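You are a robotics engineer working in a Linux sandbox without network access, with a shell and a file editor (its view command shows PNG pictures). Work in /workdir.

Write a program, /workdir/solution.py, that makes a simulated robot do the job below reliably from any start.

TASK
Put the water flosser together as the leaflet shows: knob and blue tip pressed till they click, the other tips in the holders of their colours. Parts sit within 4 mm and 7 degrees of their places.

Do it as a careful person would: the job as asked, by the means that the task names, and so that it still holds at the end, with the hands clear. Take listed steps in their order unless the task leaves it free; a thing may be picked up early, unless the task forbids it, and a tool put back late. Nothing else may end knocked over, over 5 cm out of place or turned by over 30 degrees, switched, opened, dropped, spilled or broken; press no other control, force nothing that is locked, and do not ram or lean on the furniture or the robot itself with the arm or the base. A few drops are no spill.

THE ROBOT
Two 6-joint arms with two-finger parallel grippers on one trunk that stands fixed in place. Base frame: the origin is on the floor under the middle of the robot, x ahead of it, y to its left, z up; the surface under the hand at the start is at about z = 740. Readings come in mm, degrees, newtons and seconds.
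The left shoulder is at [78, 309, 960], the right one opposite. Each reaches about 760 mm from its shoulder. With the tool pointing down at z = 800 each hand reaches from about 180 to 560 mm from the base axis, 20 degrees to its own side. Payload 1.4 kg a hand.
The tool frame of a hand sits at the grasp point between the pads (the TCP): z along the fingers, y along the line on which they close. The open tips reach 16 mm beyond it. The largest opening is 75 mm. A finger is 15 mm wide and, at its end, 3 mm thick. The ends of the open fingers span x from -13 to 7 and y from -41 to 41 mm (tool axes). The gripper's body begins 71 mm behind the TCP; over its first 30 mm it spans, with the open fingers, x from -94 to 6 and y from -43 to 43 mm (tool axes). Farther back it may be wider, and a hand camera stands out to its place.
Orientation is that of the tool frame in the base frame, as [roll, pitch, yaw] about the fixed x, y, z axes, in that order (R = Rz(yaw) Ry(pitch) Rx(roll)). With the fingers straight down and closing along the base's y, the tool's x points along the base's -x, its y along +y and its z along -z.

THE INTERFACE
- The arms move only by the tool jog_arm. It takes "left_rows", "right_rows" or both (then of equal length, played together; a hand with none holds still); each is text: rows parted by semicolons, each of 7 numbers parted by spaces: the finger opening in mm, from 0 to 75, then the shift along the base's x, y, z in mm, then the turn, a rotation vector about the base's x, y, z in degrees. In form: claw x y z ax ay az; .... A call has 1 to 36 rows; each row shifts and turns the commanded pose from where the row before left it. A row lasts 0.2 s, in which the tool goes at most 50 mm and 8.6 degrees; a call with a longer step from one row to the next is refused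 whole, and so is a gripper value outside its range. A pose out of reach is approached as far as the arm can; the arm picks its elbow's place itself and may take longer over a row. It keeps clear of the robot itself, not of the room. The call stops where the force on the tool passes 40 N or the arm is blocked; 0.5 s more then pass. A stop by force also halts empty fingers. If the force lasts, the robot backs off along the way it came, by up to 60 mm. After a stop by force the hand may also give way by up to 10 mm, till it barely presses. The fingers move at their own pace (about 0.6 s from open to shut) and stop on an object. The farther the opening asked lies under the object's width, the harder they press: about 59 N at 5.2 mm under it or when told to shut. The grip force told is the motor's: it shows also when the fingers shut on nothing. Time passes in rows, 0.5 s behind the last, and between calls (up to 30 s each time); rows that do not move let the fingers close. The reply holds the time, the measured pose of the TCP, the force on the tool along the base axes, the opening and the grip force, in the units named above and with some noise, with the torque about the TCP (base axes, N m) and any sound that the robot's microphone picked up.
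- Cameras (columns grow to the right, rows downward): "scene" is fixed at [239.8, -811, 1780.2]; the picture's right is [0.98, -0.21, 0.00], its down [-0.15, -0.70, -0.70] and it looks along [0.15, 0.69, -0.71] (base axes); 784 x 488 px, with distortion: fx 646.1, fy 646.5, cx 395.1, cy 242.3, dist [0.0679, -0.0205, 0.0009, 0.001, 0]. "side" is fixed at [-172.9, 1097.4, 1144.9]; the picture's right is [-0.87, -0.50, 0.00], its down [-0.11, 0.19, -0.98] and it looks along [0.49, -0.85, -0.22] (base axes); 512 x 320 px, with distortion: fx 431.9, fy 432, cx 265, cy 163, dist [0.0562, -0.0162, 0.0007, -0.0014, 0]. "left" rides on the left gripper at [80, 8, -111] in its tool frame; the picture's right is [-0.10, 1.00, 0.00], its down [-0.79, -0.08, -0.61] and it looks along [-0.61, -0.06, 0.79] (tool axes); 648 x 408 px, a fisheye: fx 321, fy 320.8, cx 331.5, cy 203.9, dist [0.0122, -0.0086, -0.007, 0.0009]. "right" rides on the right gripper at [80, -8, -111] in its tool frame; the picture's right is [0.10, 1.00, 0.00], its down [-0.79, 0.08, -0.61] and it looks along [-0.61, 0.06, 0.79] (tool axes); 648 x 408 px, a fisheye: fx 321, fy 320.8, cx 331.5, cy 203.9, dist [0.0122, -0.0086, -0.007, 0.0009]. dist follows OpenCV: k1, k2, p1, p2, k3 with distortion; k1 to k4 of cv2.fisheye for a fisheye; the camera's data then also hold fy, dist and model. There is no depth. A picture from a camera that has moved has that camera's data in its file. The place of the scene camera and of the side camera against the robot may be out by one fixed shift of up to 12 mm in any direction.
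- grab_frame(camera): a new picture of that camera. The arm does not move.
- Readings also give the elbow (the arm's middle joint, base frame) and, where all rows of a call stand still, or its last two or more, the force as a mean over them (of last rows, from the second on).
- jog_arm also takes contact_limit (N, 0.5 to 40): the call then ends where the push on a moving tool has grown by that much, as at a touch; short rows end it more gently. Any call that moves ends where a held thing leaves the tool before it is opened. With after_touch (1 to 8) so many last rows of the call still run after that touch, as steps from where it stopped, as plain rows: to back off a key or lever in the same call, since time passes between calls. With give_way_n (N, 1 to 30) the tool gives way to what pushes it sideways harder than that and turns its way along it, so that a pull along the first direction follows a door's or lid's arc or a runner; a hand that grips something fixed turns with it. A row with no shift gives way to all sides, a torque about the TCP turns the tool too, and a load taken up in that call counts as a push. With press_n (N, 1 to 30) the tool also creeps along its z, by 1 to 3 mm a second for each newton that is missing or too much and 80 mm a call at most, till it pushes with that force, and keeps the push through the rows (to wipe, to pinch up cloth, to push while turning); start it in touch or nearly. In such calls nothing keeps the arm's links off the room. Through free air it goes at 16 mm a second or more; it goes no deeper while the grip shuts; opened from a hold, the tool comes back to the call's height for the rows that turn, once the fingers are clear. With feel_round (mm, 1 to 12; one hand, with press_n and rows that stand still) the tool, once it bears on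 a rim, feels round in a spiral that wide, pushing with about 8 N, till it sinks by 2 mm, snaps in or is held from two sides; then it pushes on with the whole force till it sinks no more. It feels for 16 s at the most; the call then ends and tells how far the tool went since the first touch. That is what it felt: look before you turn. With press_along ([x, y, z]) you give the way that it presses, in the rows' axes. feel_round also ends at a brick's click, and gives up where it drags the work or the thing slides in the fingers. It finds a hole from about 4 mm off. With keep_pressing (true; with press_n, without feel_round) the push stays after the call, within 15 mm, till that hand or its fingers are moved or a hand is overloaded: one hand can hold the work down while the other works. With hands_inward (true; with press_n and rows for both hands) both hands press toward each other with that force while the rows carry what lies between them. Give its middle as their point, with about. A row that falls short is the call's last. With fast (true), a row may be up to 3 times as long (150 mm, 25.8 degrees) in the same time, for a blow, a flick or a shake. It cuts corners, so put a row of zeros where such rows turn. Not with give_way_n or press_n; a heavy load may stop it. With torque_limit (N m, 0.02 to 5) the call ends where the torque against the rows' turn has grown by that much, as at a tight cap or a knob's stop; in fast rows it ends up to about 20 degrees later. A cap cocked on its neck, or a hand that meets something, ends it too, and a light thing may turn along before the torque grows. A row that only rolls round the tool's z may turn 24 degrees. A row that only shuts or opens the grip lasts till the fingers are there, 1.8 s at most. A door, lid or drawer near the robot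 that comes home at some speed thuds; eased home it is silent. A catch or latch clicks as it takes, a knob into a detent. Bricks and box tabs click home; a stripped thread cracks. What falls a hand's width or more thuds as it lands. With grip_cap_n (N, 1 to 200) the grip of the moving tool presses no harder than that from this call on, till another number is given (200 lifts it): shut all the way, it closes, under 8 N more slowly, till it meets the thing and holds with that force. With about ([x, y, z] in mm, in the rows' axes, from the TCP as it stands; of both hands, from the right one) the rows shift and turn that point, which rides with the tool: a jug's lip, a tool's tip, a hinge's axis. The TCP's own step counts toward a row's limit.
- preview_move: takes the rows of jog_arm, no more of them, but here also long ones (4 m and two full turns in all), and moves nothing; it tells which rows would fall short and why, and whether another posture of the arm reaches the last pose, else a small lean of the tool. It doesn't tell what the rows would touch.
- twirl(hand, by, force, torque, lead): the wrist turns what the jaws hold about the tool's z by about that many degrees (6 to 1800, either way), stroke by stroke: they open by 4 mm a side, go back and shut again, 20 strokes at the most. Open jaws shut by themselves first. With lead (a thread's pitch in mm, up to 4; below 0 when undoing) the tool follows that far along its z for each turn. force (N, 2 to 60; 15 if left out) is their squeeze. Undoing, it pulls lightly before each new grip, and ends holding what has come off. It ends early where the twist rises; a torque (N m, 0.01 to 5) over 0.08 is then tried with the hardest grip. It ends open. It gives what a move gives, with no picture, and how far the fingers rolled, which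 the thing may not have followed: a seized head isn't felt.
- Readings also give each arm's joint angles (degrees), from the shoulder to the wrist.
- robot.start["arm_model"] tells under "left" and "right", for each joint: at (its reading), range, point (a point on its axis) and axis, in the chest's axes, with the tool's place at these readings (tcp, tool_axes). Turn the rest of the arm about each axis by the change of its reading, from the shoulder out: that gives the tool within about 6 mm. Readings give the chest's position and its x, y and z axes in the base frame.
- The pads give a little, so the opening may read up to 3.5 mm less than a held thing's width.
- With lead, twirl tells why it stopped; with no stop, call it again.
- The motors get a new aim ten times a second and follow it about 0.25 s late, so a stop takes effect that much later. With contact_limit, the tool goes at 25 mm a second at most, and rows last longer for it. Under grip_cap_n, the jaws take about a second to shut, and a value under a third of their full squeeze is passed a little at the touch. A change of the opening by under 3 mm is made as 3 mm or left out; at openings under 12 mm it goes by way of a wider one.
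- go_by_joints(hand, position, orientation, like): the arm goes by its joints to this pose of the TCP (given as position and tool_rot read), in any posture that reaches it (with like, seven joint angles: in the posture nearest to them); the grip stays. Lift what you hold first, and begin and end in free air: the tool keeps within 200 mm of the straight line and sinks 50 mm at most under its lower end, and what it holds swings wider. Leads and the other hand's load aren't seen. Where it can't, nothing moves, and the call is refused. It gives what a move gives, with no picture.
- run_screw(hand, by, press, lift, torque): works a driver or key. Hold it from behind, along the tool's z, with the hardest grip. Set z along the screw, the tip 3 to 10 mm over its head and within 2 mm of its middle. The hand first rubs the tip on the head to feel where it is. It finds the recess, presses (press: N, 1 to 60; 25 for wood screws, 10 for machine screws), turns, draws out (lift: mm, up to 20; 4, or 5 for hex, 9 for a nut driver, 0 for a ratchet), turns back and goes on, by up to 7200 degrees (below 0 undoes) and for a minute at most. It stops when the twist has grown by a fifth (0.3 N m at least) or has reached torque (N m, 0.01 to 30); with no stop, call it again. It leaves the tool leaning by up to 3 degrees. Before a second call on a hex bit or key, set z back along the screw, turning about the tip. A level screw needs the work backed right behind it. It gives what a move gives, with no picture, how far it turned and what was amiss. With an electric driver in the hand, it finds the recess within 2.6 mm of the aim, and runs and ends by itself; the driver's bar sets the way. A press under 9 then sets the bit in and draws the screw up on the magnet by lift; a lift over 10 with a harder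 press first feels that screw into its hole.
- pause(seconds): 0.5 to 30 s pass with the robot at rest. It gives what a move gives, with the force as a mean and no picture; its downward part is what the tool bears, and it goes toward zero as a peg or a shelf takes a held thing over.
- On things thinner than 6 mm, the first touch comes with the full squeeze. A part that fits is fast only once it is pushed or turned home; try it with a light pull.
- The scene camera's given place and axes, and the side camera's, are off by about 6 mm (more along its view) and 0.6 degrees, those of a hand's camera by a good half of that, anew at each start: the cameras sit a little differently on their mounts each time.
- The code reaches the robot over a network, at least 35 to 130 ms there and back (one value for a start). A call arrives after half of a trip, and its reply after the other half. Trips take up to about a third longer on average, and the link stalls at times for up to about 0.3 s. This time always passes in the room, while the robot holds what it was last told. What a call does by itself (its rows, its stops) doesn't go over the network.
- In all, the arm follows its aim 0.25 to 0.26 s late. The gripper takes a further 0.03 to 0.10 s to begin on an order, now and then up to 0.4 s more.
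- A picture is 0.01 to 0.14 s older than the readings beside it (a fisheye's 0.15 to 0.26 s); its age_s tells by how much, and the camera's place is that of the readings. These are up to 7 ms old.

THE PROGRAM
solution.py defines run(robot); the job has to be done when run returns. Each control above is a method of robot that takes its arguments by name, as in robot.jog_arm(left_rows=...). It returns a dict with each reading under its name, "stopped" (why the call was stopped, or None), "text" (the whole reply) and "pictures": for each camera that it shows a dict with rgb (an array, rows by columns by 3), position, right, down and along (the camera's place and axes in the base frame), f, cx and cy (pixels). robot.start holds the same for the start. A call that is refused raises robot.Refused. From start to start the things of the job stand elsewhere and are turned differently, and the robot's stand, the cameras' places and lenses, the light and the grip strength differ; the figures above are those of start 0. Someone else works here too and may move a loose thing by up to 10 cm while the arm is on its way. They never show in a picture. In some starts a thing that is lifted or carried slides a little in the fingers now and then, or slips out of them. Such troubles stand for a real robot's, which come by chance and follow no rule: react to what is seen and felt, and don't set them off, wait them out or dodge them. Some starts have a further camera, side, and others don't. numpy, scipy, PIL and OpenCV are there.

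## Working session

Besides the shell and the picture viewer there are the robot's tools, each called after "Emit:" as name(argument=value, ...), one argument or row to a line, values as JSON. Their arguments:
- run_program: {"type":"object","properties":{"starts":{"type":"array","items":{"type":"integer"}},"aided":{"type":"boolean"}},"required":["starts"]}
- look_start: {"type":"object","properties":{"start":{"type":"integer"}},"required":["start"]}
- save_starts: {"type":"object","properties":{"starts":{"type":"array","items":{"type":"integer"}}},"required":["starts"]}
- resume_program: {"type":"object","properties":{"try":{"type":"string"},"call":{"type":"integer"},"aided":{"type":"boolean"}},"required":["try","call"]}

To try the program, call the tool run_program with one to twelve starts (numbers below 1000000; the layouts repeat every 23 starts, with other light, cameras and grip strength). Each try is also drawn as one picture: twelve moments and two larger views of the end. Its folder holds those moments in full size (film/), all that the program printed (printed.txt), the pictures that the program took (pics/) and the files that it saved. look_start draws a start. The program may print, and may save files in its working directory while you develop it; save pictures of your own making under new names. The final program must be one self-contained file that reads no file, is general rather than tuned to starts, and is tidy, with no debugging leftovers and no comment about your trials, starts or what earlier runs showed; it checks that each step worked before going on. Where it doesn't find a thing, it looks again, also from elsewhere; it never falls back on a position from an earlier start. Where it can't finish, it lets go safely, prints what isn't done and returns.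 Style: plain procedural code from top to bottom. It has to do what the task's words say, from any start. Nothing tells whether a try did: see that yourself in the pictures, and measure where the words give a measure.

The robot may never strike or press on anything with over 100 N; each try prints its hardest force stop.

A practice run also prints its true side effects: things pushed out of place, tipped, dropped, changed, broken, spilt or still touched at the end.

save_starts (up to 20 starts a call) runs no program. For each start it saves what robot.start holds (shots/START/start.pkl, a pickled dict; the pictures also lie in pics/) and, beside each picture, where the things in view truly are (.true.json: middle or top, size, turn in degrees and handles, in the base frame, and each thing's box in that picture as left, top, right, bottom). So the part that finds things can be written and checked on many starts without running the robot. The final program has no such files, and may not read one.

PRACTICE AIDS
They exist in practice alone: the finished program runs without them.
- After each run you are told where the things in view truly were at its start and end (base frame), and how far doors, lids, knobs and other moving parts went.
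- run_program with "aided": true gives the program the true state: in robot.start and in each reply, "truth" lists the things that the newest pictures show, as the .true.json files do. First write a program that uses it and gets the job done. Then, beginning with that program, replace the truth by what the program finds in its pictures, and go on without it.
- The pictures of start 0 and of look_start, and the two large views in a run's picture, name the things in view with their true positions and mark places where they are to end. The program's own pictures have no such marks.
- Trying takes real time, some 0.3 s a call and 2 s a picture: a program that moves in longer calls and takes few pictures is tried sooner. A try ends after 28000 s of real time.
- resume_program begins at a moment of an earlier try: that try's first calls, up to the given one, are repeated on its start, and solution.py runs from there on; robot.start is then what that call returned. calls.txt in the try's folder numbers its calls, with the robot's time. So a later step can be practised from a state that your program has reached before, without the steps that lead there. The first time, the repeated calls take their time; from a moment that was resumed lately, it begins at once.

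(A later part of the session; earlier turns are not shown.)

```bash
cd /workdir; ls; wc -l src/*.py; cat src/a_core.py
```

```text
dev
pics
runs
shots
solution.py
src
src_v1
src_v2
start0
  387 src/a_core.py
  418 src/b_vision.py
  297 src/c_plan.py
  199 src/d_move.py
  419 src/e_task.py
 1720 total
"""Put the water flosser together.

The places of the parts and the errors of arms and cameras are held in one Kalman filter, which is fed
by fitting the parts' outlines to pictures. Grips and paths are searched against a collision model.
Lengths are in mm, angles in degrees, poses are 4 x 4 frames.
"""
import collections
import copy
import itertools

import cv2
import numpy as np
from scipy.spatial.transform import Rotation

RAD = np.pi / 180
TABLE = 740.0
HANDS = ('left', 'right')
TIPS = ('blue', 'green', 'yellow', 'pink')


# ---------------------------------------------------------------- frames

def shift(x=0.0, y=0.0, z=0.0):
    p = np.stack(np.broadcast_arrays(x, y, z), -1)
    T = np.tile(np.eye(4), p.shape[:-1] + (1, 1))
    T[..., :3, 3] = p
    return T


def turn(axis, angle):
    a = np.asarray(angle) * RAD
    i, j = ((1, 2), (2, 0), (0, 1))['xyz'.index(axis)]
    T = np.tile(np.eye(4), a.shape + (1, 1))
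    T[..., i, i] = T[..., j, j] = np.cos(a)
    T[..., j, i], T[..., i, j] = np.sin(a), -np.sin(a)
    return T


def frame(position, axes):
    T = shift(*position)
    T[:3, :3] = Rotation.from_matrix(axes).as_matrix()
    return T


def inv(T):
    return np.linalg.inv(T)


def apply(T, points):
    return points @ np.swapaxes(T[..., :3, :3], -1, -2) + (T[..., None, :3, 3] if T.ndim > 2 else T[:3, 3])


def nudge(twist):
    return frame(twist[:3], Rotation.from_rotvec(twist[3:], degrees=True).as_matrix())


def twist_of(T):
    return np.r_[T[:3, 3], Rotation.from_matrix(T[:3, :3]).as_rotvec(degrees=True)]


def adjoint(T):
    """Carries a small twist in the axes of T over to the axes in which T is given."""
    A = np.zeros((6, 6))
    A[:3, :3] = A[3:, 3:] = T[:3, :3]
    A[:3, 3:] = np.cross(T[:3, 3], T[:3, :3].T).T * RAD
    return A


def length(v):
    return np.linalg.norm(v, axis=-1)


def ramp(x, low, high):
    return np.clip((x - low) / (high - low), 0, 1)


def lean_of(T):
    return np.arccos(np.clip(T[2, 2], -1, 1)) / RAD


def yaw_of(T):
    return np.arctan2(T[1, 0], T[0, 0]) / RAD


def flat(T):
    """The pose set level on the table."""
    return shift(T[0, 3], T[1, 3], TABLE) @ turn('z', yaw_of(T))


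def wrap(angle):
    return (angle + 180) % 360 - 180


# ---------------------------------------------------------------- arms

FOOT = {'left': shift(60, 300, 960), 'right': shift(60, -300, 960)}
SIDE = {'left': 1, 'right': -1}
UPPER_ARM, FOREARM, WRIST = 264.0, 252.2, 74.0
CHAIN = (('z', shift()), ('y', shift(20)), ('y', shift(z=UPPER_ARM)), ('y', shift(z=FOREARM)),
         ('x', shift(z=WRIST)), ('z', shift()))
TOOL = shift(44, 0, 166.3)
JOINT_LOW = np.array([-80, -45, 16, -68, -75, -110])
JOINT_HIGH = np.array([80, 105, 152, 96, 75, 110])
STIFFNESS = np.array([75, 75, 75, 27, 27, 27])      # N m per radian


def links(foot, q):
    """The frames of the six joints and of the tool."""
    out = [foot]
    for i, (axis, offset) in enumerate(CHAIN):
        out.append(out[-1] @ offset @ turn(axis, q[..., i]))
    return out[1:] + [out[-1] @ TOOL]


def joints_for(foot, tool):
    """Inverse kinematics; nan where the pose is out of reach."""
    W = inv(foot) @ tool @ inv(TOOL)
    x, y, z = W[..., 0, 3], W[..., 1, 3], W[..., 2, 3]
    swing = np.arctan2(y, x) / RAD
    M = turn('z', -swing) @ W
    pitch = np.arctan2(M[..., 0, 2], M[..., 2, 2]) % (2 * np.pi)
    side = np.arcsin(np.clip(-M[..., 1, 2], -1, 1))
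    roll = np.arctan2(M[..., 1, 0], M[..., 1, 1])
    u, v = np.hypot(x, y) - 20 - WRIST * np.sin(pitch), z - WRIST * np.cos(pitch)
    with np.errstate(invalid='ignore'):
        elbow = np.arccos((u * u + v * v - UPPER_ARM ** 2 - FOREARM ** 2) / (2 * UPPER_ARM * FOREARM))
    shoulder = np.arctan2(u, v) - np.arctan2(FOREARM * np.sin(elbow), UPPER_ARM + FOREARM * np.cos(elbow))
    return np.stack([swing * RAD, shoulder, elbow, pitch - shoulder - elbow, side, roll], -1) / RAD


def joint_twists(frames):
    """Twist in the base frame for one degree of each joint, as columns."""
    return np.array([adjoint(T)[:, 3 + 'xyz'.index(axis)] for T, (axis, _) in zip(frames, CHAIN)]).T


def weight_moments(q):
    """Shape of the weight's moment on each joint."""
    upper, fore, wrist = np.sin(np.cumsum(q[..., 1:4], -1) * RAD).T
    side = np.sin(q[..., 4] * RAD) * np.cos(q[..., 1:4].sum(-1) * RAD).T
    return np.array([0 * side, .58 * upper + .33 * fore + .13 * wrist, .33 * fore + .13 * wrist,
                     .13 * wrist, -.06 * side, 0 * side]).T


# ---------------------------------------------------------------- things

def disc(colour, z0, z1, radius, bore=0.0, x=0.0, y=0.0, blur=0.0):
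    return dict(colour=colour, middle=np.array([x, y, (z0 + z1) / 2]),
                half=np.array([radius, radius, (z1 - z0) / 2]), round=True, bore=bore, blur=blur)


def brick(colour, z0, z1, wide, deep, fillet=0.01, x=0.0, y=0.0):
    return dict(colour=colour, middle=np.array([x, y, (z0 + z1) / 2]),
                half=np.array([wide, deep, z1 - z0]) / 2, round=False, fillet=fillet, blur=0.0)


HOLDERS = {'green': (0, -38), 'yellow': (-36, -38), 'pink': (-72, -38)}
SEAT, CUP, SHAFT = (52, 22), (-52, 22), (55, -38)
LEAFLET_LEAN = turn('x', -30.5)

# Solids of each thing in its own frame. Those without a colour only take up room.
SOLIDS = {
    'base': [*[disc(colour, 44, 59.1, 8.3, 0, *xy) for colour, xy in HOLDERS.items()],
             brick('white', 0, 44, 190, 125, 8), disc('teal', 44, 56, 33.4, 29.8, *SEAT),
             disc('teal', 44, 68, 19.9, 15.8, *CUP), disc('steel', 44, 53.3, 2.9, 0, *SHAFT)],
    'block': [brick('wood', 0, 20, 190, 50)],
    'leaflet': [brick('white', 0, 297, 420, 2), brick(None, 0, 260, 420, 120, y=60)],
    'tank': [disc('teal', 2, 104.6, 28, blur=.9), disc('steel', 3.2, 4.4, 6), disc(None, 0, 105, 29)],
    'wand': [disc('teal', 105.4, 119, 11.8), disc('white', 0, 103, 15)],
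    'lid': [disc('teal', 11.4, 24.5, 7.6), disc('white', 9.4, 10.4, 28.7), disc(None, 0, 11, 29)],
    'knob': [disc('teal', .3, 15.3, 13.1, blur=.25)],
    **{tip: [disc(tip, 14.4, 30, 7.1), disc(tip, 30, 75, 2.25), disc(tip, 0, 14, 3.5), disc(None, 75, 83, 4),
             *[disc(None, 83, 91, 3, y=y) for y in (-8, -3, 3, 8)]] for tip in TIPS},
}
THINGS = tuple(SOLIDS)

ORDER = ('knob', 'tank', 'lid', 'wand', 'blue', 'green', 'yellow', 'pink')
CLICKING = ('knob', 'blue')
# What each part goes onto, its frame there, and how far above that it first meets the rim.
PLACES = {'knob': ('base', shift(*SHAFT, 44), 9.3), 'tank': ('base', shift(*SEAT, 44), 12),
          'lid': ('tank', shift(z=97), 8), 'wand': ('base', shift(*CUP, 44), 24),
          'blue': ('wand', shift(z=105), 14),
          **{tip: ('base', shift(*xy, 45), 14) for tip, xy in HOLDERS.items()}}


# ---------------------------------------------------------------- the filter

NODES = THINGS + ('scene', 'left foot', 'right foot', 'left camera', 'right camera')
ARM_TERMS = tuple(f'{hand} {term}' for hand in HANDS for term in ('offset', 'sag', 'wobble'))
SLOT = {name: slice(6 * i, 6 * i + 6) for i, name in enumerate(NODES + ARM_TERMS)}
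WOBBLE = np.array([.15, .15, .15, .25, .25, .25])

cov = np.zeros((6 * len(SLOT), 6 * len(SLOT)))
parent = {}     # node -> the node that carries it, None for the room
rest = {}       # node -> its frame in that of its parent
error = {term: np.zeros(6) for term in ARM_TERMS}
read = {}       # hand -> joint angles as read
opening = {}    # hand -> width between the fingers
grasp = {}      # hand -> width at which it took what it holds
missing = set()     # things that weren't where they should have shown
FILTER = (cov, parent, rest, error, missing)


def restore(saved):
    saved = copy.deepcopy(saved)
    cov[:] = saved[0]
    for live, old in zip(FILTER[1:], saved[1:]):
        live.clear()
        live.update(old)


def bend(hand, q):
    """True joint angles less those read."""
    return error[hand + ' offset'] + error[hand + ' wobble'] + error[hand + ' sag'] * weight_moments(q)


def true_links(hand, q=None):
    q = read[hand] if q is None else q
    return links(rest[hand + ' foot'], q + bend(hand, q))


def joints_to(hand, tool):
    """The readings at which the tool truly has this pose."""
    q = joints_for(rest[hand + ' foot'], tool)
    return q - bend(hand, q)


def pose(node):
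    if node is None:
        return np.eye(4)
    return true_links(node)[-1] if node in HANDS else pose(parent[node]) @ rest[node]


def known(*left_out):
    return {name: pose(name) for name in THINGS if name in rest and name not in left_out}


def rides(node, carrier):
    return node == carrier or node in rest and rides(parent[node], carrier)


def held_by(hand):
    return next((name for name in THINGS if name in rest and parent[name] == hand), None)


def place_of(name):
    return pose(PLACES[name][0]) @ PLACES[name][1]


def sensitivity(node):
    """Twist of the node in the base frame for a unit of each state."""
    if node is None:
        return np.zeros((6, len(cov)))
    if node in HANDS:
        J, twists = sensitivity(node + ' foot'), joint_twists(true_links(node))
        J[:, SLOT[node + ' offset']] = J[:, SLOT[node + ' wobble']] = twists
        J[:, SLOT[node + ' sag']] = twists * weight_moments(read[node])
        return J
    J = sensitivity(parent[node])
    J[:, SLOT[node]] = adjoint(pose(node))
    return J


def relative(node, other):
    """Twist of the node against the other, in the node's own axes, for a unit of each state."""
    return adjoint(inv(pose(node))) @ (sensitivity(node) - sensitivity(other))


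def absorb(H, prior, twist, posterior):
    """Takes in that the twist H x, of the prior covariance, was found to have this mean and covariance."""
    gain = cov @ H.T @ np.linalg.inv(prior)
    step = gain @ twist
    cov[:] -= gain @ (prior - posterior) @ gain.T
    cov[:] = (cov + cov.T) / 2
    for node in rest:
        rest[node] = rest[node] @ nudge(step[SLOT[node]])
    for term in error:
        error[term] += step[SLOT[term]]


def loosen(node, sigma, axes=None):
    """Adds doubt about the node's pose, along and about the given axes (else the room's, at the node)."""
    T = pose(node)
    A = adjoint(inv(T) @ (shift(*T[:3, 3]) if axes is None else axes)) * sigma
    cov[SLOT[node], SLOT[node]] += A @ A.T


def forget(node):
    cov[SLOT[node], :] = cov[:, SLOT[node]] = 0
    rest.pop(node, None)


def settle(node, carrier, local, sigma):
    """Starts the node afresh at this frame of its carrier."""
    forget(node)
    parent[node], rest[node] = carrier, local
    loosen(node, sigma)


def hand_over(node, carrier):
    """From now on the node rides with another carrier."""
    H, slot = relative(node, carrier), SLOT[node]
    rest[node], parent[node] = inv(pose(carrier)) @ pose(node), carrier
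    cov[slot, :] = H @ cov
    cov[:, slot] = cov @ H.T


def spin(node, angle):
    """Turns the node's frame about its own z."""
    A, slot = adjoint(turn('z', -angle)), SLOT[node]
    rest[node] = rest[node] @ turn('z', angle)
    cov[slot, :] = A @ cov[slot, :]
    cov[:, slot] = cov[:, slot] @ A.T


def note_joints(hand, q):
    """Takes new joint readings; the arm's unexplained error wanders as it moves."""
    travel = np.abs(q - read.get(hand, q))
    keep = np.exp(-travel.max() / 40) * np.where(travel > .08, .97, 1)
    slot = SLOT[hand + ' wobble']
    error[hand + ' wobble'] *= keep
    cov[slot, :] *= keep[:, None]
    cov[:, slot] *= keep
    cov[slot, slot] += np.diag(WOBBLE ** 2 * (1 - keep ** 2))
    read[hand] = q


def tool_as_read(reply, hand):
    axes = Rotation.from_euler('xyz', reply[hand + '_tool_rot'], degrees=True).as_matrix()
    return frame(reply[hand + '_position'], axes)


def camera_as_read(picture):
    return frame(picture['position'], np.array([picture['right'], picture['down'], picture['along']]).T)


def start_filter(start):
    settle('scene', None, camera_as_read(start['pictures']['scene']), [8, 8, 8, .6, .6, .6])
    for hand in HANDS:
        tool = tool_as_read(start, hand)
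        for term, sigma in (('offset', [.7, .9, .9, 2, 1.5, 2]), ('sag', [0, .7, 1, 2, 2, 0]), ('wobble', WOBBLE)):
            slot = SLOT[f'{hand} {term}']
            cov[slot, slot] = np.diag(np.square(sigma))
        note_joints(hand, joints_for(FOOT[hand], tool))
        opening[hand] = start[hand + '_grip_width']
        settle(hand + ' foot', None, FOOT[hand], [6, 6, 6, .7, .7, .7])
        settle(hand + ' camera', hand, inv(tool) @ camera_as_read(start['pictures'][hand]), [3, 3, 3.5, .4, .4, .4])


# ---------------------------------------------------------------- the robot's body, as balls

def ball_grid(xs, ys, zs, radius):
    return np.array([[x, y, z, radius] for x in xs for y in ys for z in zs], float)


def finger_balls():
    """One finger, its pad at y = 0."""
    balls = []
    for z in (14.3, 10.5, 6, 0, -7, -16, -27, -39, -51):
        radius = np.interp(z, [-50, 14.3], [14, 1.7])
        far = np.interp(z, [-47, -38, -22, 0, 16], [-94, -60, -40, -20, -7]) + radius
        balls += [[x, radius, z, radius] for x in np.linspace(6 - radius, far, int((6 - far) / (radius + 3)) + 1)]
    return np.array(balls)


FINGER = finger_balls()
PALM = np.vstack([ball_grid(np.linspace(-83, -5, 6), np.linspace(-32, 32, 5), [-70], 12.5),
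                  ball_grid([-44], [0], [-105, -130, -155, -180], 32), ball_grid([-44], [0], [-205, -240], 42),
                  ball_grid([-83], [0], [-95], 16), ball_grid([0, 20, 40, 60], [0], [-122], 12),
                  ball_grid([88], [-6, 6], [-120], 22)])
ARM_BALLS = {1: ball_grid([0], [0], np.linspace(0, UPPER_ARM, 6), 50),
             2: ball_grid([-20], [0], np.linspace(0, FOREARM, 7), 48),
             3: ball_grid([-45, -80], [0], [WRIST], 40)}


def hand_balls(width):
    finger = FINGER + [0, width / 2, 0, 0]
    return np.vstack([finger, finger * [1, -1, 1, 1], PALM])


def placed(T, balls):
    centres = apply(T, balls[:, :3])
    return np.concatenate([centres, np.broadcast_to(balls[:, 3:], centres.shape[:-1] + (1,))], -1)


def body_balls(frames, width):
    return np.concatenate([placed(frames[-1], hand_balls(width))]
                          + [placed(frames[i], balls) for i, balls in ARM_BALLS.items()], -2)
```

```bash
cd /workdir; cat src/b_vision.py
```

```text
# ---------------------------------------------------------------- pictures

COLOURS = ('dark', 'white', 'steel', 'wood', 'teal') + TIPS
FURNISHINGS = ('base', 'block', 'leaflet')
PICTURE_NOISE = np.diag(np.square([.1, .1, .1, .15, .15, .15]))
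FINGERTIP = np.array([6.5, 1.2, 16])
table_tone = {}     # camera -> the table's colour in its last picture that showed enough of it


def project(picture, points):
    x, y, z = np.moveaxis(points, -1, 0)
    k = picture['dist']
    if picture['model'] == 'fisheye':
        r = np.hypot(x, y) + 1e-9
        t = np.minimum(np.arctan2(r, z), 1.5)
        s = t * t
        gain = t * (1 + s * (k[0] + s * (k[1] + s * (k[2] + s * k[3])))) / r
        a, b = x * gain, y * gain
    else:
        x, y = x / np.maximum(z, 1), y / np.maximum(z, 1)
        s = np.minimum(x * x + y * y, 1.5)
        gain = 1 + s * (k[0] + s * (k[1] + s * k[4]))
        a = x * gain + 2 * k[2] * x * y + k[3] * (s + 2 * x * x)
        b = y * gain + 2 * k[3] * x * y + k[2] * (s + 2 * y * y)
    return np.stack([picture['cx'] + picture['f'] * a, picture['cy'] + picture['fy'] * b], -1)


def sample(image, pixels):
    flat = pixels.reshape(-1, 2).astype(np.float32)
    grid = np.pad(flat, ((0, 1024 - len(flat) % 1024), (0, 0))).reshape(-1, 1024, 2)
    values = cv2.remap(image, grid, None, cv2.INTER_LINEAR).reshape((-1,) + image.shape[2:])
    return values[:len(flat)].reshape(pixels.shape[:-1] + image.shape[2:])


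def shade(view, colour, pixels):
    """How well the pixels match the colour; colour is an index into COLOURS, or an array of them."""
    height, width = view['rgb'].shape[:2]
    row = np.clip(pixels[..., 1], 0, height - 1) + height * np.asarray(colour)
    return sample(view['colours'], np.stack([np.clip(pixels[..., 0], 0, width - 1), row], -1))


def pixels_of(view, points):
    return project(view['picture'], apply(inv(pose(view['node'])), points))


def make_view(picture, camera):
    """Soft colour maps, measured against the table's own colour, and a mask of what the robot leaves free."""
    rgb = picture['rgb'].astype(np.float32)
    view = dict(picture=picture, node=camera if camera == 'scene' else camera + ' camera',
                rgb=cv2.GaussianBlur(rgb, (0, 0), .6))
    log = np.log(cv2.GaussianBlur(rgb, (0, 0), .7) + 10)
    tones = np.dstack([log[..., 0] - log[..., 1], log[..., 2] - log[..., 1], log.mean(2)])
    free = cv2.erode((cv2.blur(rgb.max(2), (9, 9)) > 0).astype(np.float32), np.ones((9, 9)), borderValue=0)
    for hand in HANDS:
        balls = placed(inv(pose(view['node'])), body_balls(true_links(hand), opening[hand]))
        for ball in balls[(balls[:, 2] > 50) & (hand != camera)]:
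            centre = project(picture, ball[:3]).astype(int)
            cv2.circle(free, centre.tolist(), int(picture['f'] * ball[3] / ball[2]) + 2, 0, -1)
    spots = np.mgrid[340:760:12, -450:500:12, TABLE:TABLE + 1].reshape(3, -1).T
    spots = pixels_of(view, spots[~hidden(view, spots, known(*missing))])
    table = sample(tones, spots[sample(free, spots) > .9])
    table = table[table[:, 2] > 4]
    if len(table) > 60:
        middling = np.abs(table[:, 2] - np.sort(table[:, 2])[len(table) // 2]) < .3
        table_tone[camera] = np.median(table[middling], 0)
    u, v, light = np.moveaxis(tones - table_tone.get(camera, np.median(tones, (0, 1))), 2, 0)
    grey = ramp(np.abs(u - .04), .14, .08) * ramp(np.abs(v + .05), .2, .12)
    maps = dict(dark=ramp(light, -.7, -1), steel=np.clip(1.5 - 3 * light, 0, 5),
                white=grey * np.clip(2.5 * light + 6 * (u - v), 0, 2),
                wood=ramp(u, .1, .18) * ramp(-v, .2, .32) * ramp(u + .4 * v, -.08, 0),
                teal=ramp(-u, .04, .1) * ramp(v - .55 * u, -.03, .03) * ramp(v + .3 * u, .2, .1),
                blue=ramp(v - .2 * u, .15, .3) * ramp(u, .25, .1) * ramp(light, -.1, -.3),
                green=ramp(-v, .15, .3) * ramp(u + .1 * v, -.03, -.15),
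                yellow=ramp(-v, .4, .6) * ramp(u, .03, .12) * ramp(u + .4 * v, .03, -.05),
                pink=ramp(u, .15, .3) * ramp(v + .3 * u, -.1, 0))
    black = ((maps['dark'] > .5) & (np.hypot(u, v) < .33)).astype(np.uint8)
    _, patches, stats, _ = cv2.connectedComponentsWithStats(cv2.morphologyEx(black, cv2.MORPH_OPEN, np.ones((3, 3))))
    black = (patches > 0) & (stats[patches, cv2.CC_STAT_AREA] > 900)
    view['free'] = free * (1 - cv2.dilate(black.astype(np.float32), np.ones((5, 5))))
    view['colours'] = np.vstack([maps[colour] for colour in COLOURS]).astype(np.float32)
    return view


def round_outline(solid, eye, step):
    """Points, tangents and outward directions of a round solid's edges, about its middle."""
    radius, _, half = solid['half']
    far, bearing = np.hypot(*eye[:2]), np.arctan2(eye[1], eye[0])
    up, pieces = np.array([0, 0, 1.0]), []
    rims = [(radius, half, eye[2] < half, 1, 1), (radius, -half, eye[2] > -half, 1, -1)]
    if solid['bore']:
        rims += [(solid['bore'], half, True, -1, 1), (solid['bore'], -half, False, -1, 0)]
    for r, z, near, outward, upward in rims if radius > 2.5 else ():
        span = np.arccos(min(1, r / far))
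        span = span if near else np.pi - span
        count = int(2 * span * r / step) + 2
        a = bearing + (0 if near else np.pi) + span * np.linspace(-1, 1, 2 * count + 1)[1::2]
        e = np.c_[np.cos(a), np.sin(a), 0 * a]
        pieces.append((r * e + z * up, np.cross(up, e), outward * e + upward * up))
    for side in (-1, 1) if far > radius else ():
        a = bearing + side * np.arccos(radius / far)
        e = np.array([np.cos(a), np.sin(a), 0])
        count = int(2 * half / step * far / length(eye)) + 1
        z = half * np.linspace(-1, 1, 2 * count + 1)[1::2]
        pieces.append((radius * e + np.outer(z, up), np.tile(up, (count, 1)), np.tile(e, (count, 1))))
    return pieces


def brick_outline(solid, eye, step):
    """The same for a brick with rounded edges."""
    fillet, core, pieces = solid['fillet'], solid['half'] - solid['fillet'], []
    for i, a, b, side in itertools.product(range(3), (-1, 1), (-1, 1), (-1, 1)):
        along, signs = np.eye(3)[i], np.roll([0, a, b], i)
        sight = (eye - signs * core) * (1 - along)
        ratio = min(1, fillet / length(sight))
        sight = sight / length(sight)
        e = sight * ratio + side * np.cross(along, sight) * np.sqrt(1 - ratio ** 2)
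        if (e * signs > 0).sum() == 2 and core[i] > 6:
            count = int(core[i] / step) + 1
            s = (core[i] - 5) * np.linspace(-1, 1, 2 * count + 1)[1::2]
            pieces.append((signs * core + fillet * e + np.outer(s, along), np.tile(along, (count, 1)),
                           np.tile(e, (count, 1))))
    return pieces


def hidden_by(solid, eye, points):
    """Whether the solid lies between the eye and the points; all in the frame of its thing."""
    origin, rays = eye - solid['middle'], points - eye
    rays = np.where(np.abs(rays) < 1e-9, 1e-9, rays)
    half = solid['half'] - (.1 if solid['round'] else .3 + .4 * solid['fillet'])
    a, b = (-half - origin) / rays, (half - origin) / rays
    enter = np.maximum(np.minimum(a, b).max(1), 0)
    leave = np.minimum(np.maximum(a, b).min(1), 1 - .7 / length(rays))
    if not solid['round']:
        return enter < leave
    nearest = np.clip(-(rays[:, :2] @ origin[:2]) / (rays[:, :2] ** 2).sum(1), enter, leave)
    first, least, last = (length(origin[:2] + t[:, None] * rays[:, :2]) for t in (enter, nearest, leave))
    return (enter < leave) & (least < half[0] - .1) & (np.maximum(first, last) > solid['bore'] + .2)


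def hidden(view, points, frames, colour=None):
    """Whether any of these things (or only their solids of one colour) hides the points."""
    eye, out = pose(view['node'])[:3, 3], np.zeros(len(points), bool)
    for name, T in frames.items():
        back = inv(T)
        local_eye, local = apply(back, eye), apply(back, points)
        for solid in SOLIDS[name]:
            if solid['colour'] and colour in (None, solid['colour']):
                out |= hidden_by(solid, local_eye, local)
    return out


def outline(view, name, T):
    """The edges that the thing would show at T, in its own frame."""
    eye = apply(inv(T), pose(view['node'])[:3, 3])
    step = max(1, 3 * length(eye) / view['picture']['f'])
    pieces = []
    for i, solid in enumerate(SOLIDS[name]):
        edges = round_outline if solid['round'] else brick_outline
        for points, along, outward in edges(solid, eye - solid['middle'], step) if solid['colour'] else []:
            tags = np.tile([i, COLOURS.index(solid['colour'])], (len(points), 1))
            pieces.append((points + solid['middle'], along, outward, tags))
    points, along, outward, tags = (np.concatenate(part) for part in zip(*pieces))
    across = np.cross(along, points - eye)
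    across *= (np.sign((across * outward).sum(1)) / length(across))[:, None]
    shown = ~hidden(view, apply(T, points), known(name, *missing) | ({} if name == 'tank' else {name: T}))
    return dict(points=points[shown], along=along[shown], across=across[shown],
                solid=tags[shown, 0], colour=tags[shown, 1])


def contrast(view, edges, T, moves, gap):
    """How much more of their colour lies inside the edges than outside, for each move of the thing."""
    pick = slice(None, None, len(edges['points']) // 120 + 1)
    points, across = edges['points'][pick], edges['across'][pick]
    inner, outer = (pixels_of(view, apply(T, points + s * gap * across) + moves[:, None]) for s in (-1, 1))
    steps = shade(view, edges['colour'][pick], inner) - shade(view, edges['colour'][pick], outer)
    free = sample(view['free'], outer)
    return (steps * free).sum(1) / np.maximum(free.sum(1), .6 * len(points) + 1)


def seek(view, colour, pixels, normals, reach):
    """Distance along each normal to the edge at which its colour ends, and whether there is one."""
    s = np.arange(-int(2 * reach) - 7, int(2 * reach) + 8) / 2
    line = pixels[:, None] + s[:, None] * normals[:, None]
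    match, rgb, rows = shade(view, colour[:, None], line), sample(view['rgb'], line), np.arange(len(line))
    drop = (match[:, 1:-11] + match[:, 3:-9] - match[:, 9:-3] - match[:, 11:-1]) / 2
    drop *= np.exp(-.35 * (s[6:-6] / reach) ** 2)
    i = drop.argmax(1) + 6
    slope = np.einsum('nsc,nc->ns', rgb[:, :-2] - rgb[:, 2:], rgb[rows, i - 4] - rgb[rows, i + 4])
    peak = slope[rows[:, None], i[:, None] + np.arange(-4, 3)].argmax(1)
    j = i - 4 + peak
    before, top, after = slope[rows, j - 1], slope[rows, j], slope[rows, j + 1]
    offset = s[j + 1] + .25 * (before - after) / np.minimum(before - 2 * top + after, -1e-6)
    offset = np.where((peak > 0) & (peak < 6), offset, s[i])
    free = sample(view['free'], pixels + offset[:, None] * normals)
    return offset, (drop.max(1) > .35) & (free > .5)


def linearise(view, T, points, normals):
    """How far the points' pixels go along their normals for each part of a twist of their frame."""
    pixels = pixels_of(view, apply(T, points[:, None] + .01 * np.vstack([np.zeros(3), np.eye(3)])))
    gradient = np.einsum('nkc,nc->nk', pixels[:, 1:] - pixels[:, :1], normals) / .01
    return np.c_[gradient, np.cross(points, gradient) * RAD]


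def fit(view, name, T, prior, twist, reaches):
    """Draws the thing's outline onto the picture's edges, starting from T moved by the twist."""
    count = len(SOLIDS[name])
    scale = view['picture']['f'] / length(T[:3, 3] - pose(view['node'])[:3, 3])
    noise = np.hypot(.3, [solid['blur'] * scale / 2 for solid in SOLIDS[name]])
    weight = np.diag(np.r_[np.zeros(6), noise ** -2])
    weight[:6, :6] = np.linalg.inv(prior)
    state = np.r_[twist, np.zeros(count)]
    for n, reach in enumerate(reaches):
        now = T @ nudge(state[:6])
        if n in (0, 2):
            edges = outline(view, name, now)
        points = edges['points']
        pixels = pixels_of(view, apply(now, points))
        tangents = pixels_of(view, apply(now, points + .1 * edges['along'])) - pixels
        normals = tangents[:, ::-1] * [1, -1] / (length(tangents)[:, None] + 1e-12)
        outward = pixels_of(view, apply(now, points + .1 * edges['across'])) - pixels
        normals *= np.sign((outward * normals).sum(1))[:, None]
        offset, found = seek(view, edges['colour'], pixels, normals, reach)
        J = np.c_[linearise(view, now, points, normals), np.eye(count)[edges['solid']]]
        target = offset + J[:, :6] @ state[:6]
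        share = found * np.minimum(1, 14 / (np.bincount(edges['solid'], found, count) + 1))[edges['solid']]
        sigma = np.maximum(noise[edges['solid']], reach / 8)
        for _ in range(4):
            w = share / (sigma ** 2 + ((target - J @ state) / 2.2) ** 2)
            posterior = np.linalg.inv(weight + J.T @ (w[:, None] * J))
            state = posterior @ (J.T @ (w * target))
    agree = found & (np.abs(target - J @ state) < 3.3 * sigma)
    due = agree | (sample(view['free'], pixels) > .5)
    inside = shade(view, edges['colour'], pixels - 1.5 * normals) > .4
    blends = inside & (shade(view, edges['colour'], pixels + 2 * normals) > .4)
    against = (due & ~agree & ~blends) * np.where(edges['colour'] == COLOURS.index('white'), .35, 1)
    return dict(twist=state[:6], posterior=posterior[:6, :6], agree=agree.sum(), due=due.sum(), total=len(points),
                support=agree.sum() / max(1, agree.sum() + against.sum()),
                share=agree.sum() / max(1, due.sum(), .7 * len(points)),
                surprise=np.sqrt(state[:6] @ weight[:6, :6] @ state[:6]))


def middle_of(name):
    return np.mean([solid['middle'] for solid in SOLIDS[name] if solid['colour']], 0)


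def match(view, name, T, prior):
    """The best fit of a thing that is near T, by a search across the line of sight where the doubt is wide."""
    middle = middle_of(name)
    sight = middle - apply(inv(T), pose(view['node'])[:3, 3])
    pixel = length(sight) / view['picture']['f']
    plane = np.linalg.svd(sight[None])[2][1:]
    A = plane @ adjoint(shift(*-middle))[:3]
    spread = A @ prior @ A.T
    doubt = np.sqrt(np.linalg.eigvalsh(spread)[1]) / pixel
    if doubt < 1.3:
        return fit(view, name, T, prior, np.zeros(6), (4, 3, 2))
    span = min(3.5 * doubt, 60)
    steps = np.mgrid[-1:1:41j, -1:1:41j].reshape(2, -1).T * span * pixel
    scores = contrast(view, outline(view, name, T), T, steps @ plane @ T[:3, :3].T, max(1.5, span / 16) * pixel)
    best = steps[np.argmax(scores - .01 * (steps @ np.linalg.inv(spread) * steps).sum(1))]
    reaches = (10, 7, 5, 3, 2) if name in FURNISHINGS else (5, 4, 3, 2)
    return fit(view, name, T, prior, prior @ A.T @ np.linalg.solve(spread, best), reaches)


def upset(name):
    """How far the thing may have moved unseen, and along and about which axes."""
    T = pose(name)
    if parent[name] in HANDS:
        tool = pose(parent[name])
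        return [1.5, .3, 3.5, 1, 4, 2], shift(*tool[:3, 3]) @ turn('z', np.arctan2(-tool[0, 1], tool[1, 1]) / RAD)
    if parent[name] is None:
        return [8, 8, .3, .3, .3, 6], shift(*T[:3, 3])
    return [1, 1, 1.5, 2, 2, .1], shift(*T[:3, 3])


def absent(view, name, edges):
    """Whether much of the thing would lie in plain view, apart from all others, and yet its colour doesn't show."""
    points = apply(pose(name), edges['points'] - 1.5 * edges['across'])
    axes, plain = pose(view['node'])[:3, :2].T, np.ones(len(points), bool)
    for aside in 4 * np.vstack([np.zeros(3), axes, -axes]):
        plain &= sample(view['free'], pixels_of(view, points + aside)) > .5
        plain &= ~hidden(view, points + aside, known(name))
    telling = plain & (edges['colour'] >= COLOURS.index('wood'))
    tinted = telling & (shade(view, edges['colour'], pixels_of(view, points)) > .4)
    return plain.sum() > max(14, .45 * len(points)) and tinted.sum() <= .2 * telling.sum()


def track(view, name, lenient=True):
    """Updates the thing from the view. Gives the share of its outline seen, or -1 where it should show and doesn't."""
    T = pose(name)
    edges = outline(view, name, T)
    if (sample(view['free'], pixels_of(view, apply(T, edges['points']))) > .5).sum() < 12:
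        return 0
    H, noise, held = relative(name, view['node']), PICTURE_NOISE.copy(), parent[name] in HANDS
    if name not in FURNISHINGS:
        sight = middle_of(name) - apply(inv(T), pose(view['node'])[:3, 3])
        noise[:3, :3] += np.outer(sight, sight) * (.03 if held and parent[name] == parent[view['node']] else .01) ** 2
    result = match(view, name, T, H @ cov @ H.T + noise)
    if lenient and (result['support'] < .6 or result['surprise'] > (3.5 if held else 6)):
        sigma, axes = upset(name)
        A = adjoint(inv(T) @ axes) * sigma
        second = match(view, name, T, H @ cov @ H.T + A @ A.T + noise)
        if (second['support'] > max(.75, result['support'] - .05) and second['share'] > (.25 if held else .45)
                and second['surprise'] < (3.5 if held else 5)):
            loosen(name, sigma, axes)
            result = second
    if result['support'] > .6 and result['agree'] >= max(10, .25 * result['due']) and result['surprise'] < 6:
        absorb(H, H @ cov @ H.T + noise, result['twist'], result['posterior'])
        missing.discard(name)
        return result['share']
    if result['support'] < .4 and absent(view, name, edges):
        missing.add(name)
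        return -1
    return 0


def check_fingers(view, hand):
    """Finds the ends of the open fingers in the hand's own picture, which tells how the camera sits."""
    T, H = pose(hand), relative(hand, view['node'])
    down, across = np.arange(-32, 32, .5), np.arange(-32, 32, .5)
    rows, offsets = [], []
    for side in (-1, 1):
        end = (FINGERTIP + [0, opening[hand] / 2, 0]) * [1, side, 1]
        pixel, root = pixels_of(view, apply(T, np.array([end, end - [4, 0, 10]])))
        axes = np.array([pixel - root, (pixel - root)[::-1] * [1, -1]]) / length(pixel - root)
        dark = shade(view, COLOURS.index('dark'), pixel + down[:, None, None] * axes[0] + across[:, None] * axes[1])
        last = np.argmax(dark.sum(1) < 3)
        if last < 8 or dark[last + 4:last + 20].sum() > 3 or dark[last - 4].sum() > 24:
            return False
        offsets += [down[last], np.average(across, weights=dark[last - 4:last].sum(0))]
        rows.append(linearise(view, T, np.array([end, end]), axes))
    J, prior = np.vstack(rows), H @ cov @ H.T + PICTURE_NOISE
    posterior = np.linalg.inv(np.linalg.inv(prior) + J.T @ J / .7 ** 2)
    absorb(H, prior, posterior @ J.T @ offsets / .7 ** 2, posterior)
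    return True


# How a thing may rest on the table, the yaws to try, the solids by whose colour it is looked for, the grid's step.
STANDING = [(shift(), [0])]
SEARCHES = {
    'base': ([(shift(), range(0, 360, 8))], (0, 1, 2), 4),
    'block': ([(shift(), range(0, 180, 6))], (0,), 5),
    'leaflet': ([(LEAFLET_LEAN, range(-114, -65, 4))], (0,), 12),
    'tank': (STANDING + [(shift(z=29) @ turn('y', 90), range(0, 180, 10))], (0,), 4),
    'wand': (STANDING + [(shift(z=15) @ turn('y', 90), range(0, 360, 6))], (0,), 3),
    'lid': (STANDING, (0,), 3),
    'knob': (STANDING + [(shift(z=13) @ turn('y', 90), range(0, 180, 20))], (0,), 3),
    **{tip: ([(shift(z=6.3), [0]), (shift(z=7) @ turn('y', 92), range(0, 360, 5))], (0,), 2) for tip in TIPS},
}


def guesses(view, name, stances, floor):
    """Poses over these points of the floor at which the thing's outline suits the picture, best first."""
    _, anchors, step = SEARCHES[name]
    eye, others, out = pose(view['node'])[:3, 3], known(name, *missing), []
    for (stance, yaws), anchor in itertools.product(stances, anchors):
        solid = SOLIDS[name][anchor]
        spots = floor + [0, 0, apply(stance, solid['middle'])[2]]
        pixels = pixels_of(view, spots)
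        spots = spots[shade(view, COLOURS.index(solid['colour']), pixels) * sample(view['free'], pixels) > .5]
        spots = spots[~hidden(view, eye + 2 * (spots - eye), others, solid['colour'])]
        cells = np.unique(spots[:, :2] // (40 * step), axis=0, return_inverse=True)[1].ravel()
        for cell, yaw in itertools.product(np.unique(cells), yaws):
            group = spots[cells == cell]
            centre = group.mean(0)
            T = shift(*centre) @ turn('z', yaw) @ frame([0, 0, 0], stance[:3, :3]) @ shift(*-solid['middle'])
            edges = outline(view, name, T)
            if len(edges['points']) > 10:
                gap = max(.6 * step, 1.5 * length(centre - eye) / view['picture']['f'])
                scores = contrast(view, edges, T, group - centre, gap)
                out.append((scores.max(), shift(*(group[scores.argmax()] - centre)) @ T))
    return [T for score, T in sorted(out, key=lambda guess: -guess[0]) if score > .15]


def candidates(view, name, fallen):
    """Poses that the thing might have, each with its doubt: near where it was, or anywhere and any way up."""
    stances, _, step = SEARCHES[name]
    floor = np.mgrid[180:1000:step, -620:620:step, TABLE:TABLE + 1].reshape(3, -1).T
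    H = adjoint(inv(shift(500, 0, TABLE))) @ sensitivity(view['node'])
    far, lean = step + np.sqrt(np.trace((H @ cov @ H.T)[:3, :3])), 1.5 if name in TIPS else .2
    if name in rest and not fallen:
        floor = floor[length(floor[:, :2] - pose(name)[:2, 3]) < 230]
    poses = guesses(view, name, stances[:1], floor)[:4]
    out = [(T, [far, far, .3, lean, lean, 6]) for T in poses]
    if fallen and name in PLACES and {'base', PLACES[name][0]} <= set(rest):
        floor[:, 2] += 44 * (np.abs(apply(inv(pose('base')), floor)[:, :2]) < [95, 62]).all(1)
        out += [(T, [far, far, 2, 4, 4, 6]) for T in guesses(view, name, stances, floor)[:4]]
        out.append((place_of(name), [2, 2, 3, 2, 2, 1]))
    return out


def try_place(views, name, T, sigma):
    """Supposes the thing at T and tells how far the views bear that out; nothing unless the first one does."""
    settle(name, None, T, sigma)
    score = track(views[0], name, False)
    if score < .35:
        return 0
    score += sum(max(-.6, track(view, name, False)) for view in views[1:])
    return score * (.8 if lean_of(T) > 45 else 1)


def search(views, name, fallen=False):
    """Looks for the thing in the views and takes the place that they bear out best. Tells whether there was one."""
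    before = best = copy.deepcopy(FILTER)
    top = .45
    for view in views:
        for T, sigma in candidates(view, name, fallen):
            score = try_place([view] + [other for other in views if other is not view], name, T, sigma)
            if score > top:
                top, best = score, copy.deepcopy(FILTER)
            restore(before)
    restore(best)
    if best is not before:
        missing.discard(name)
    return best is not before
```

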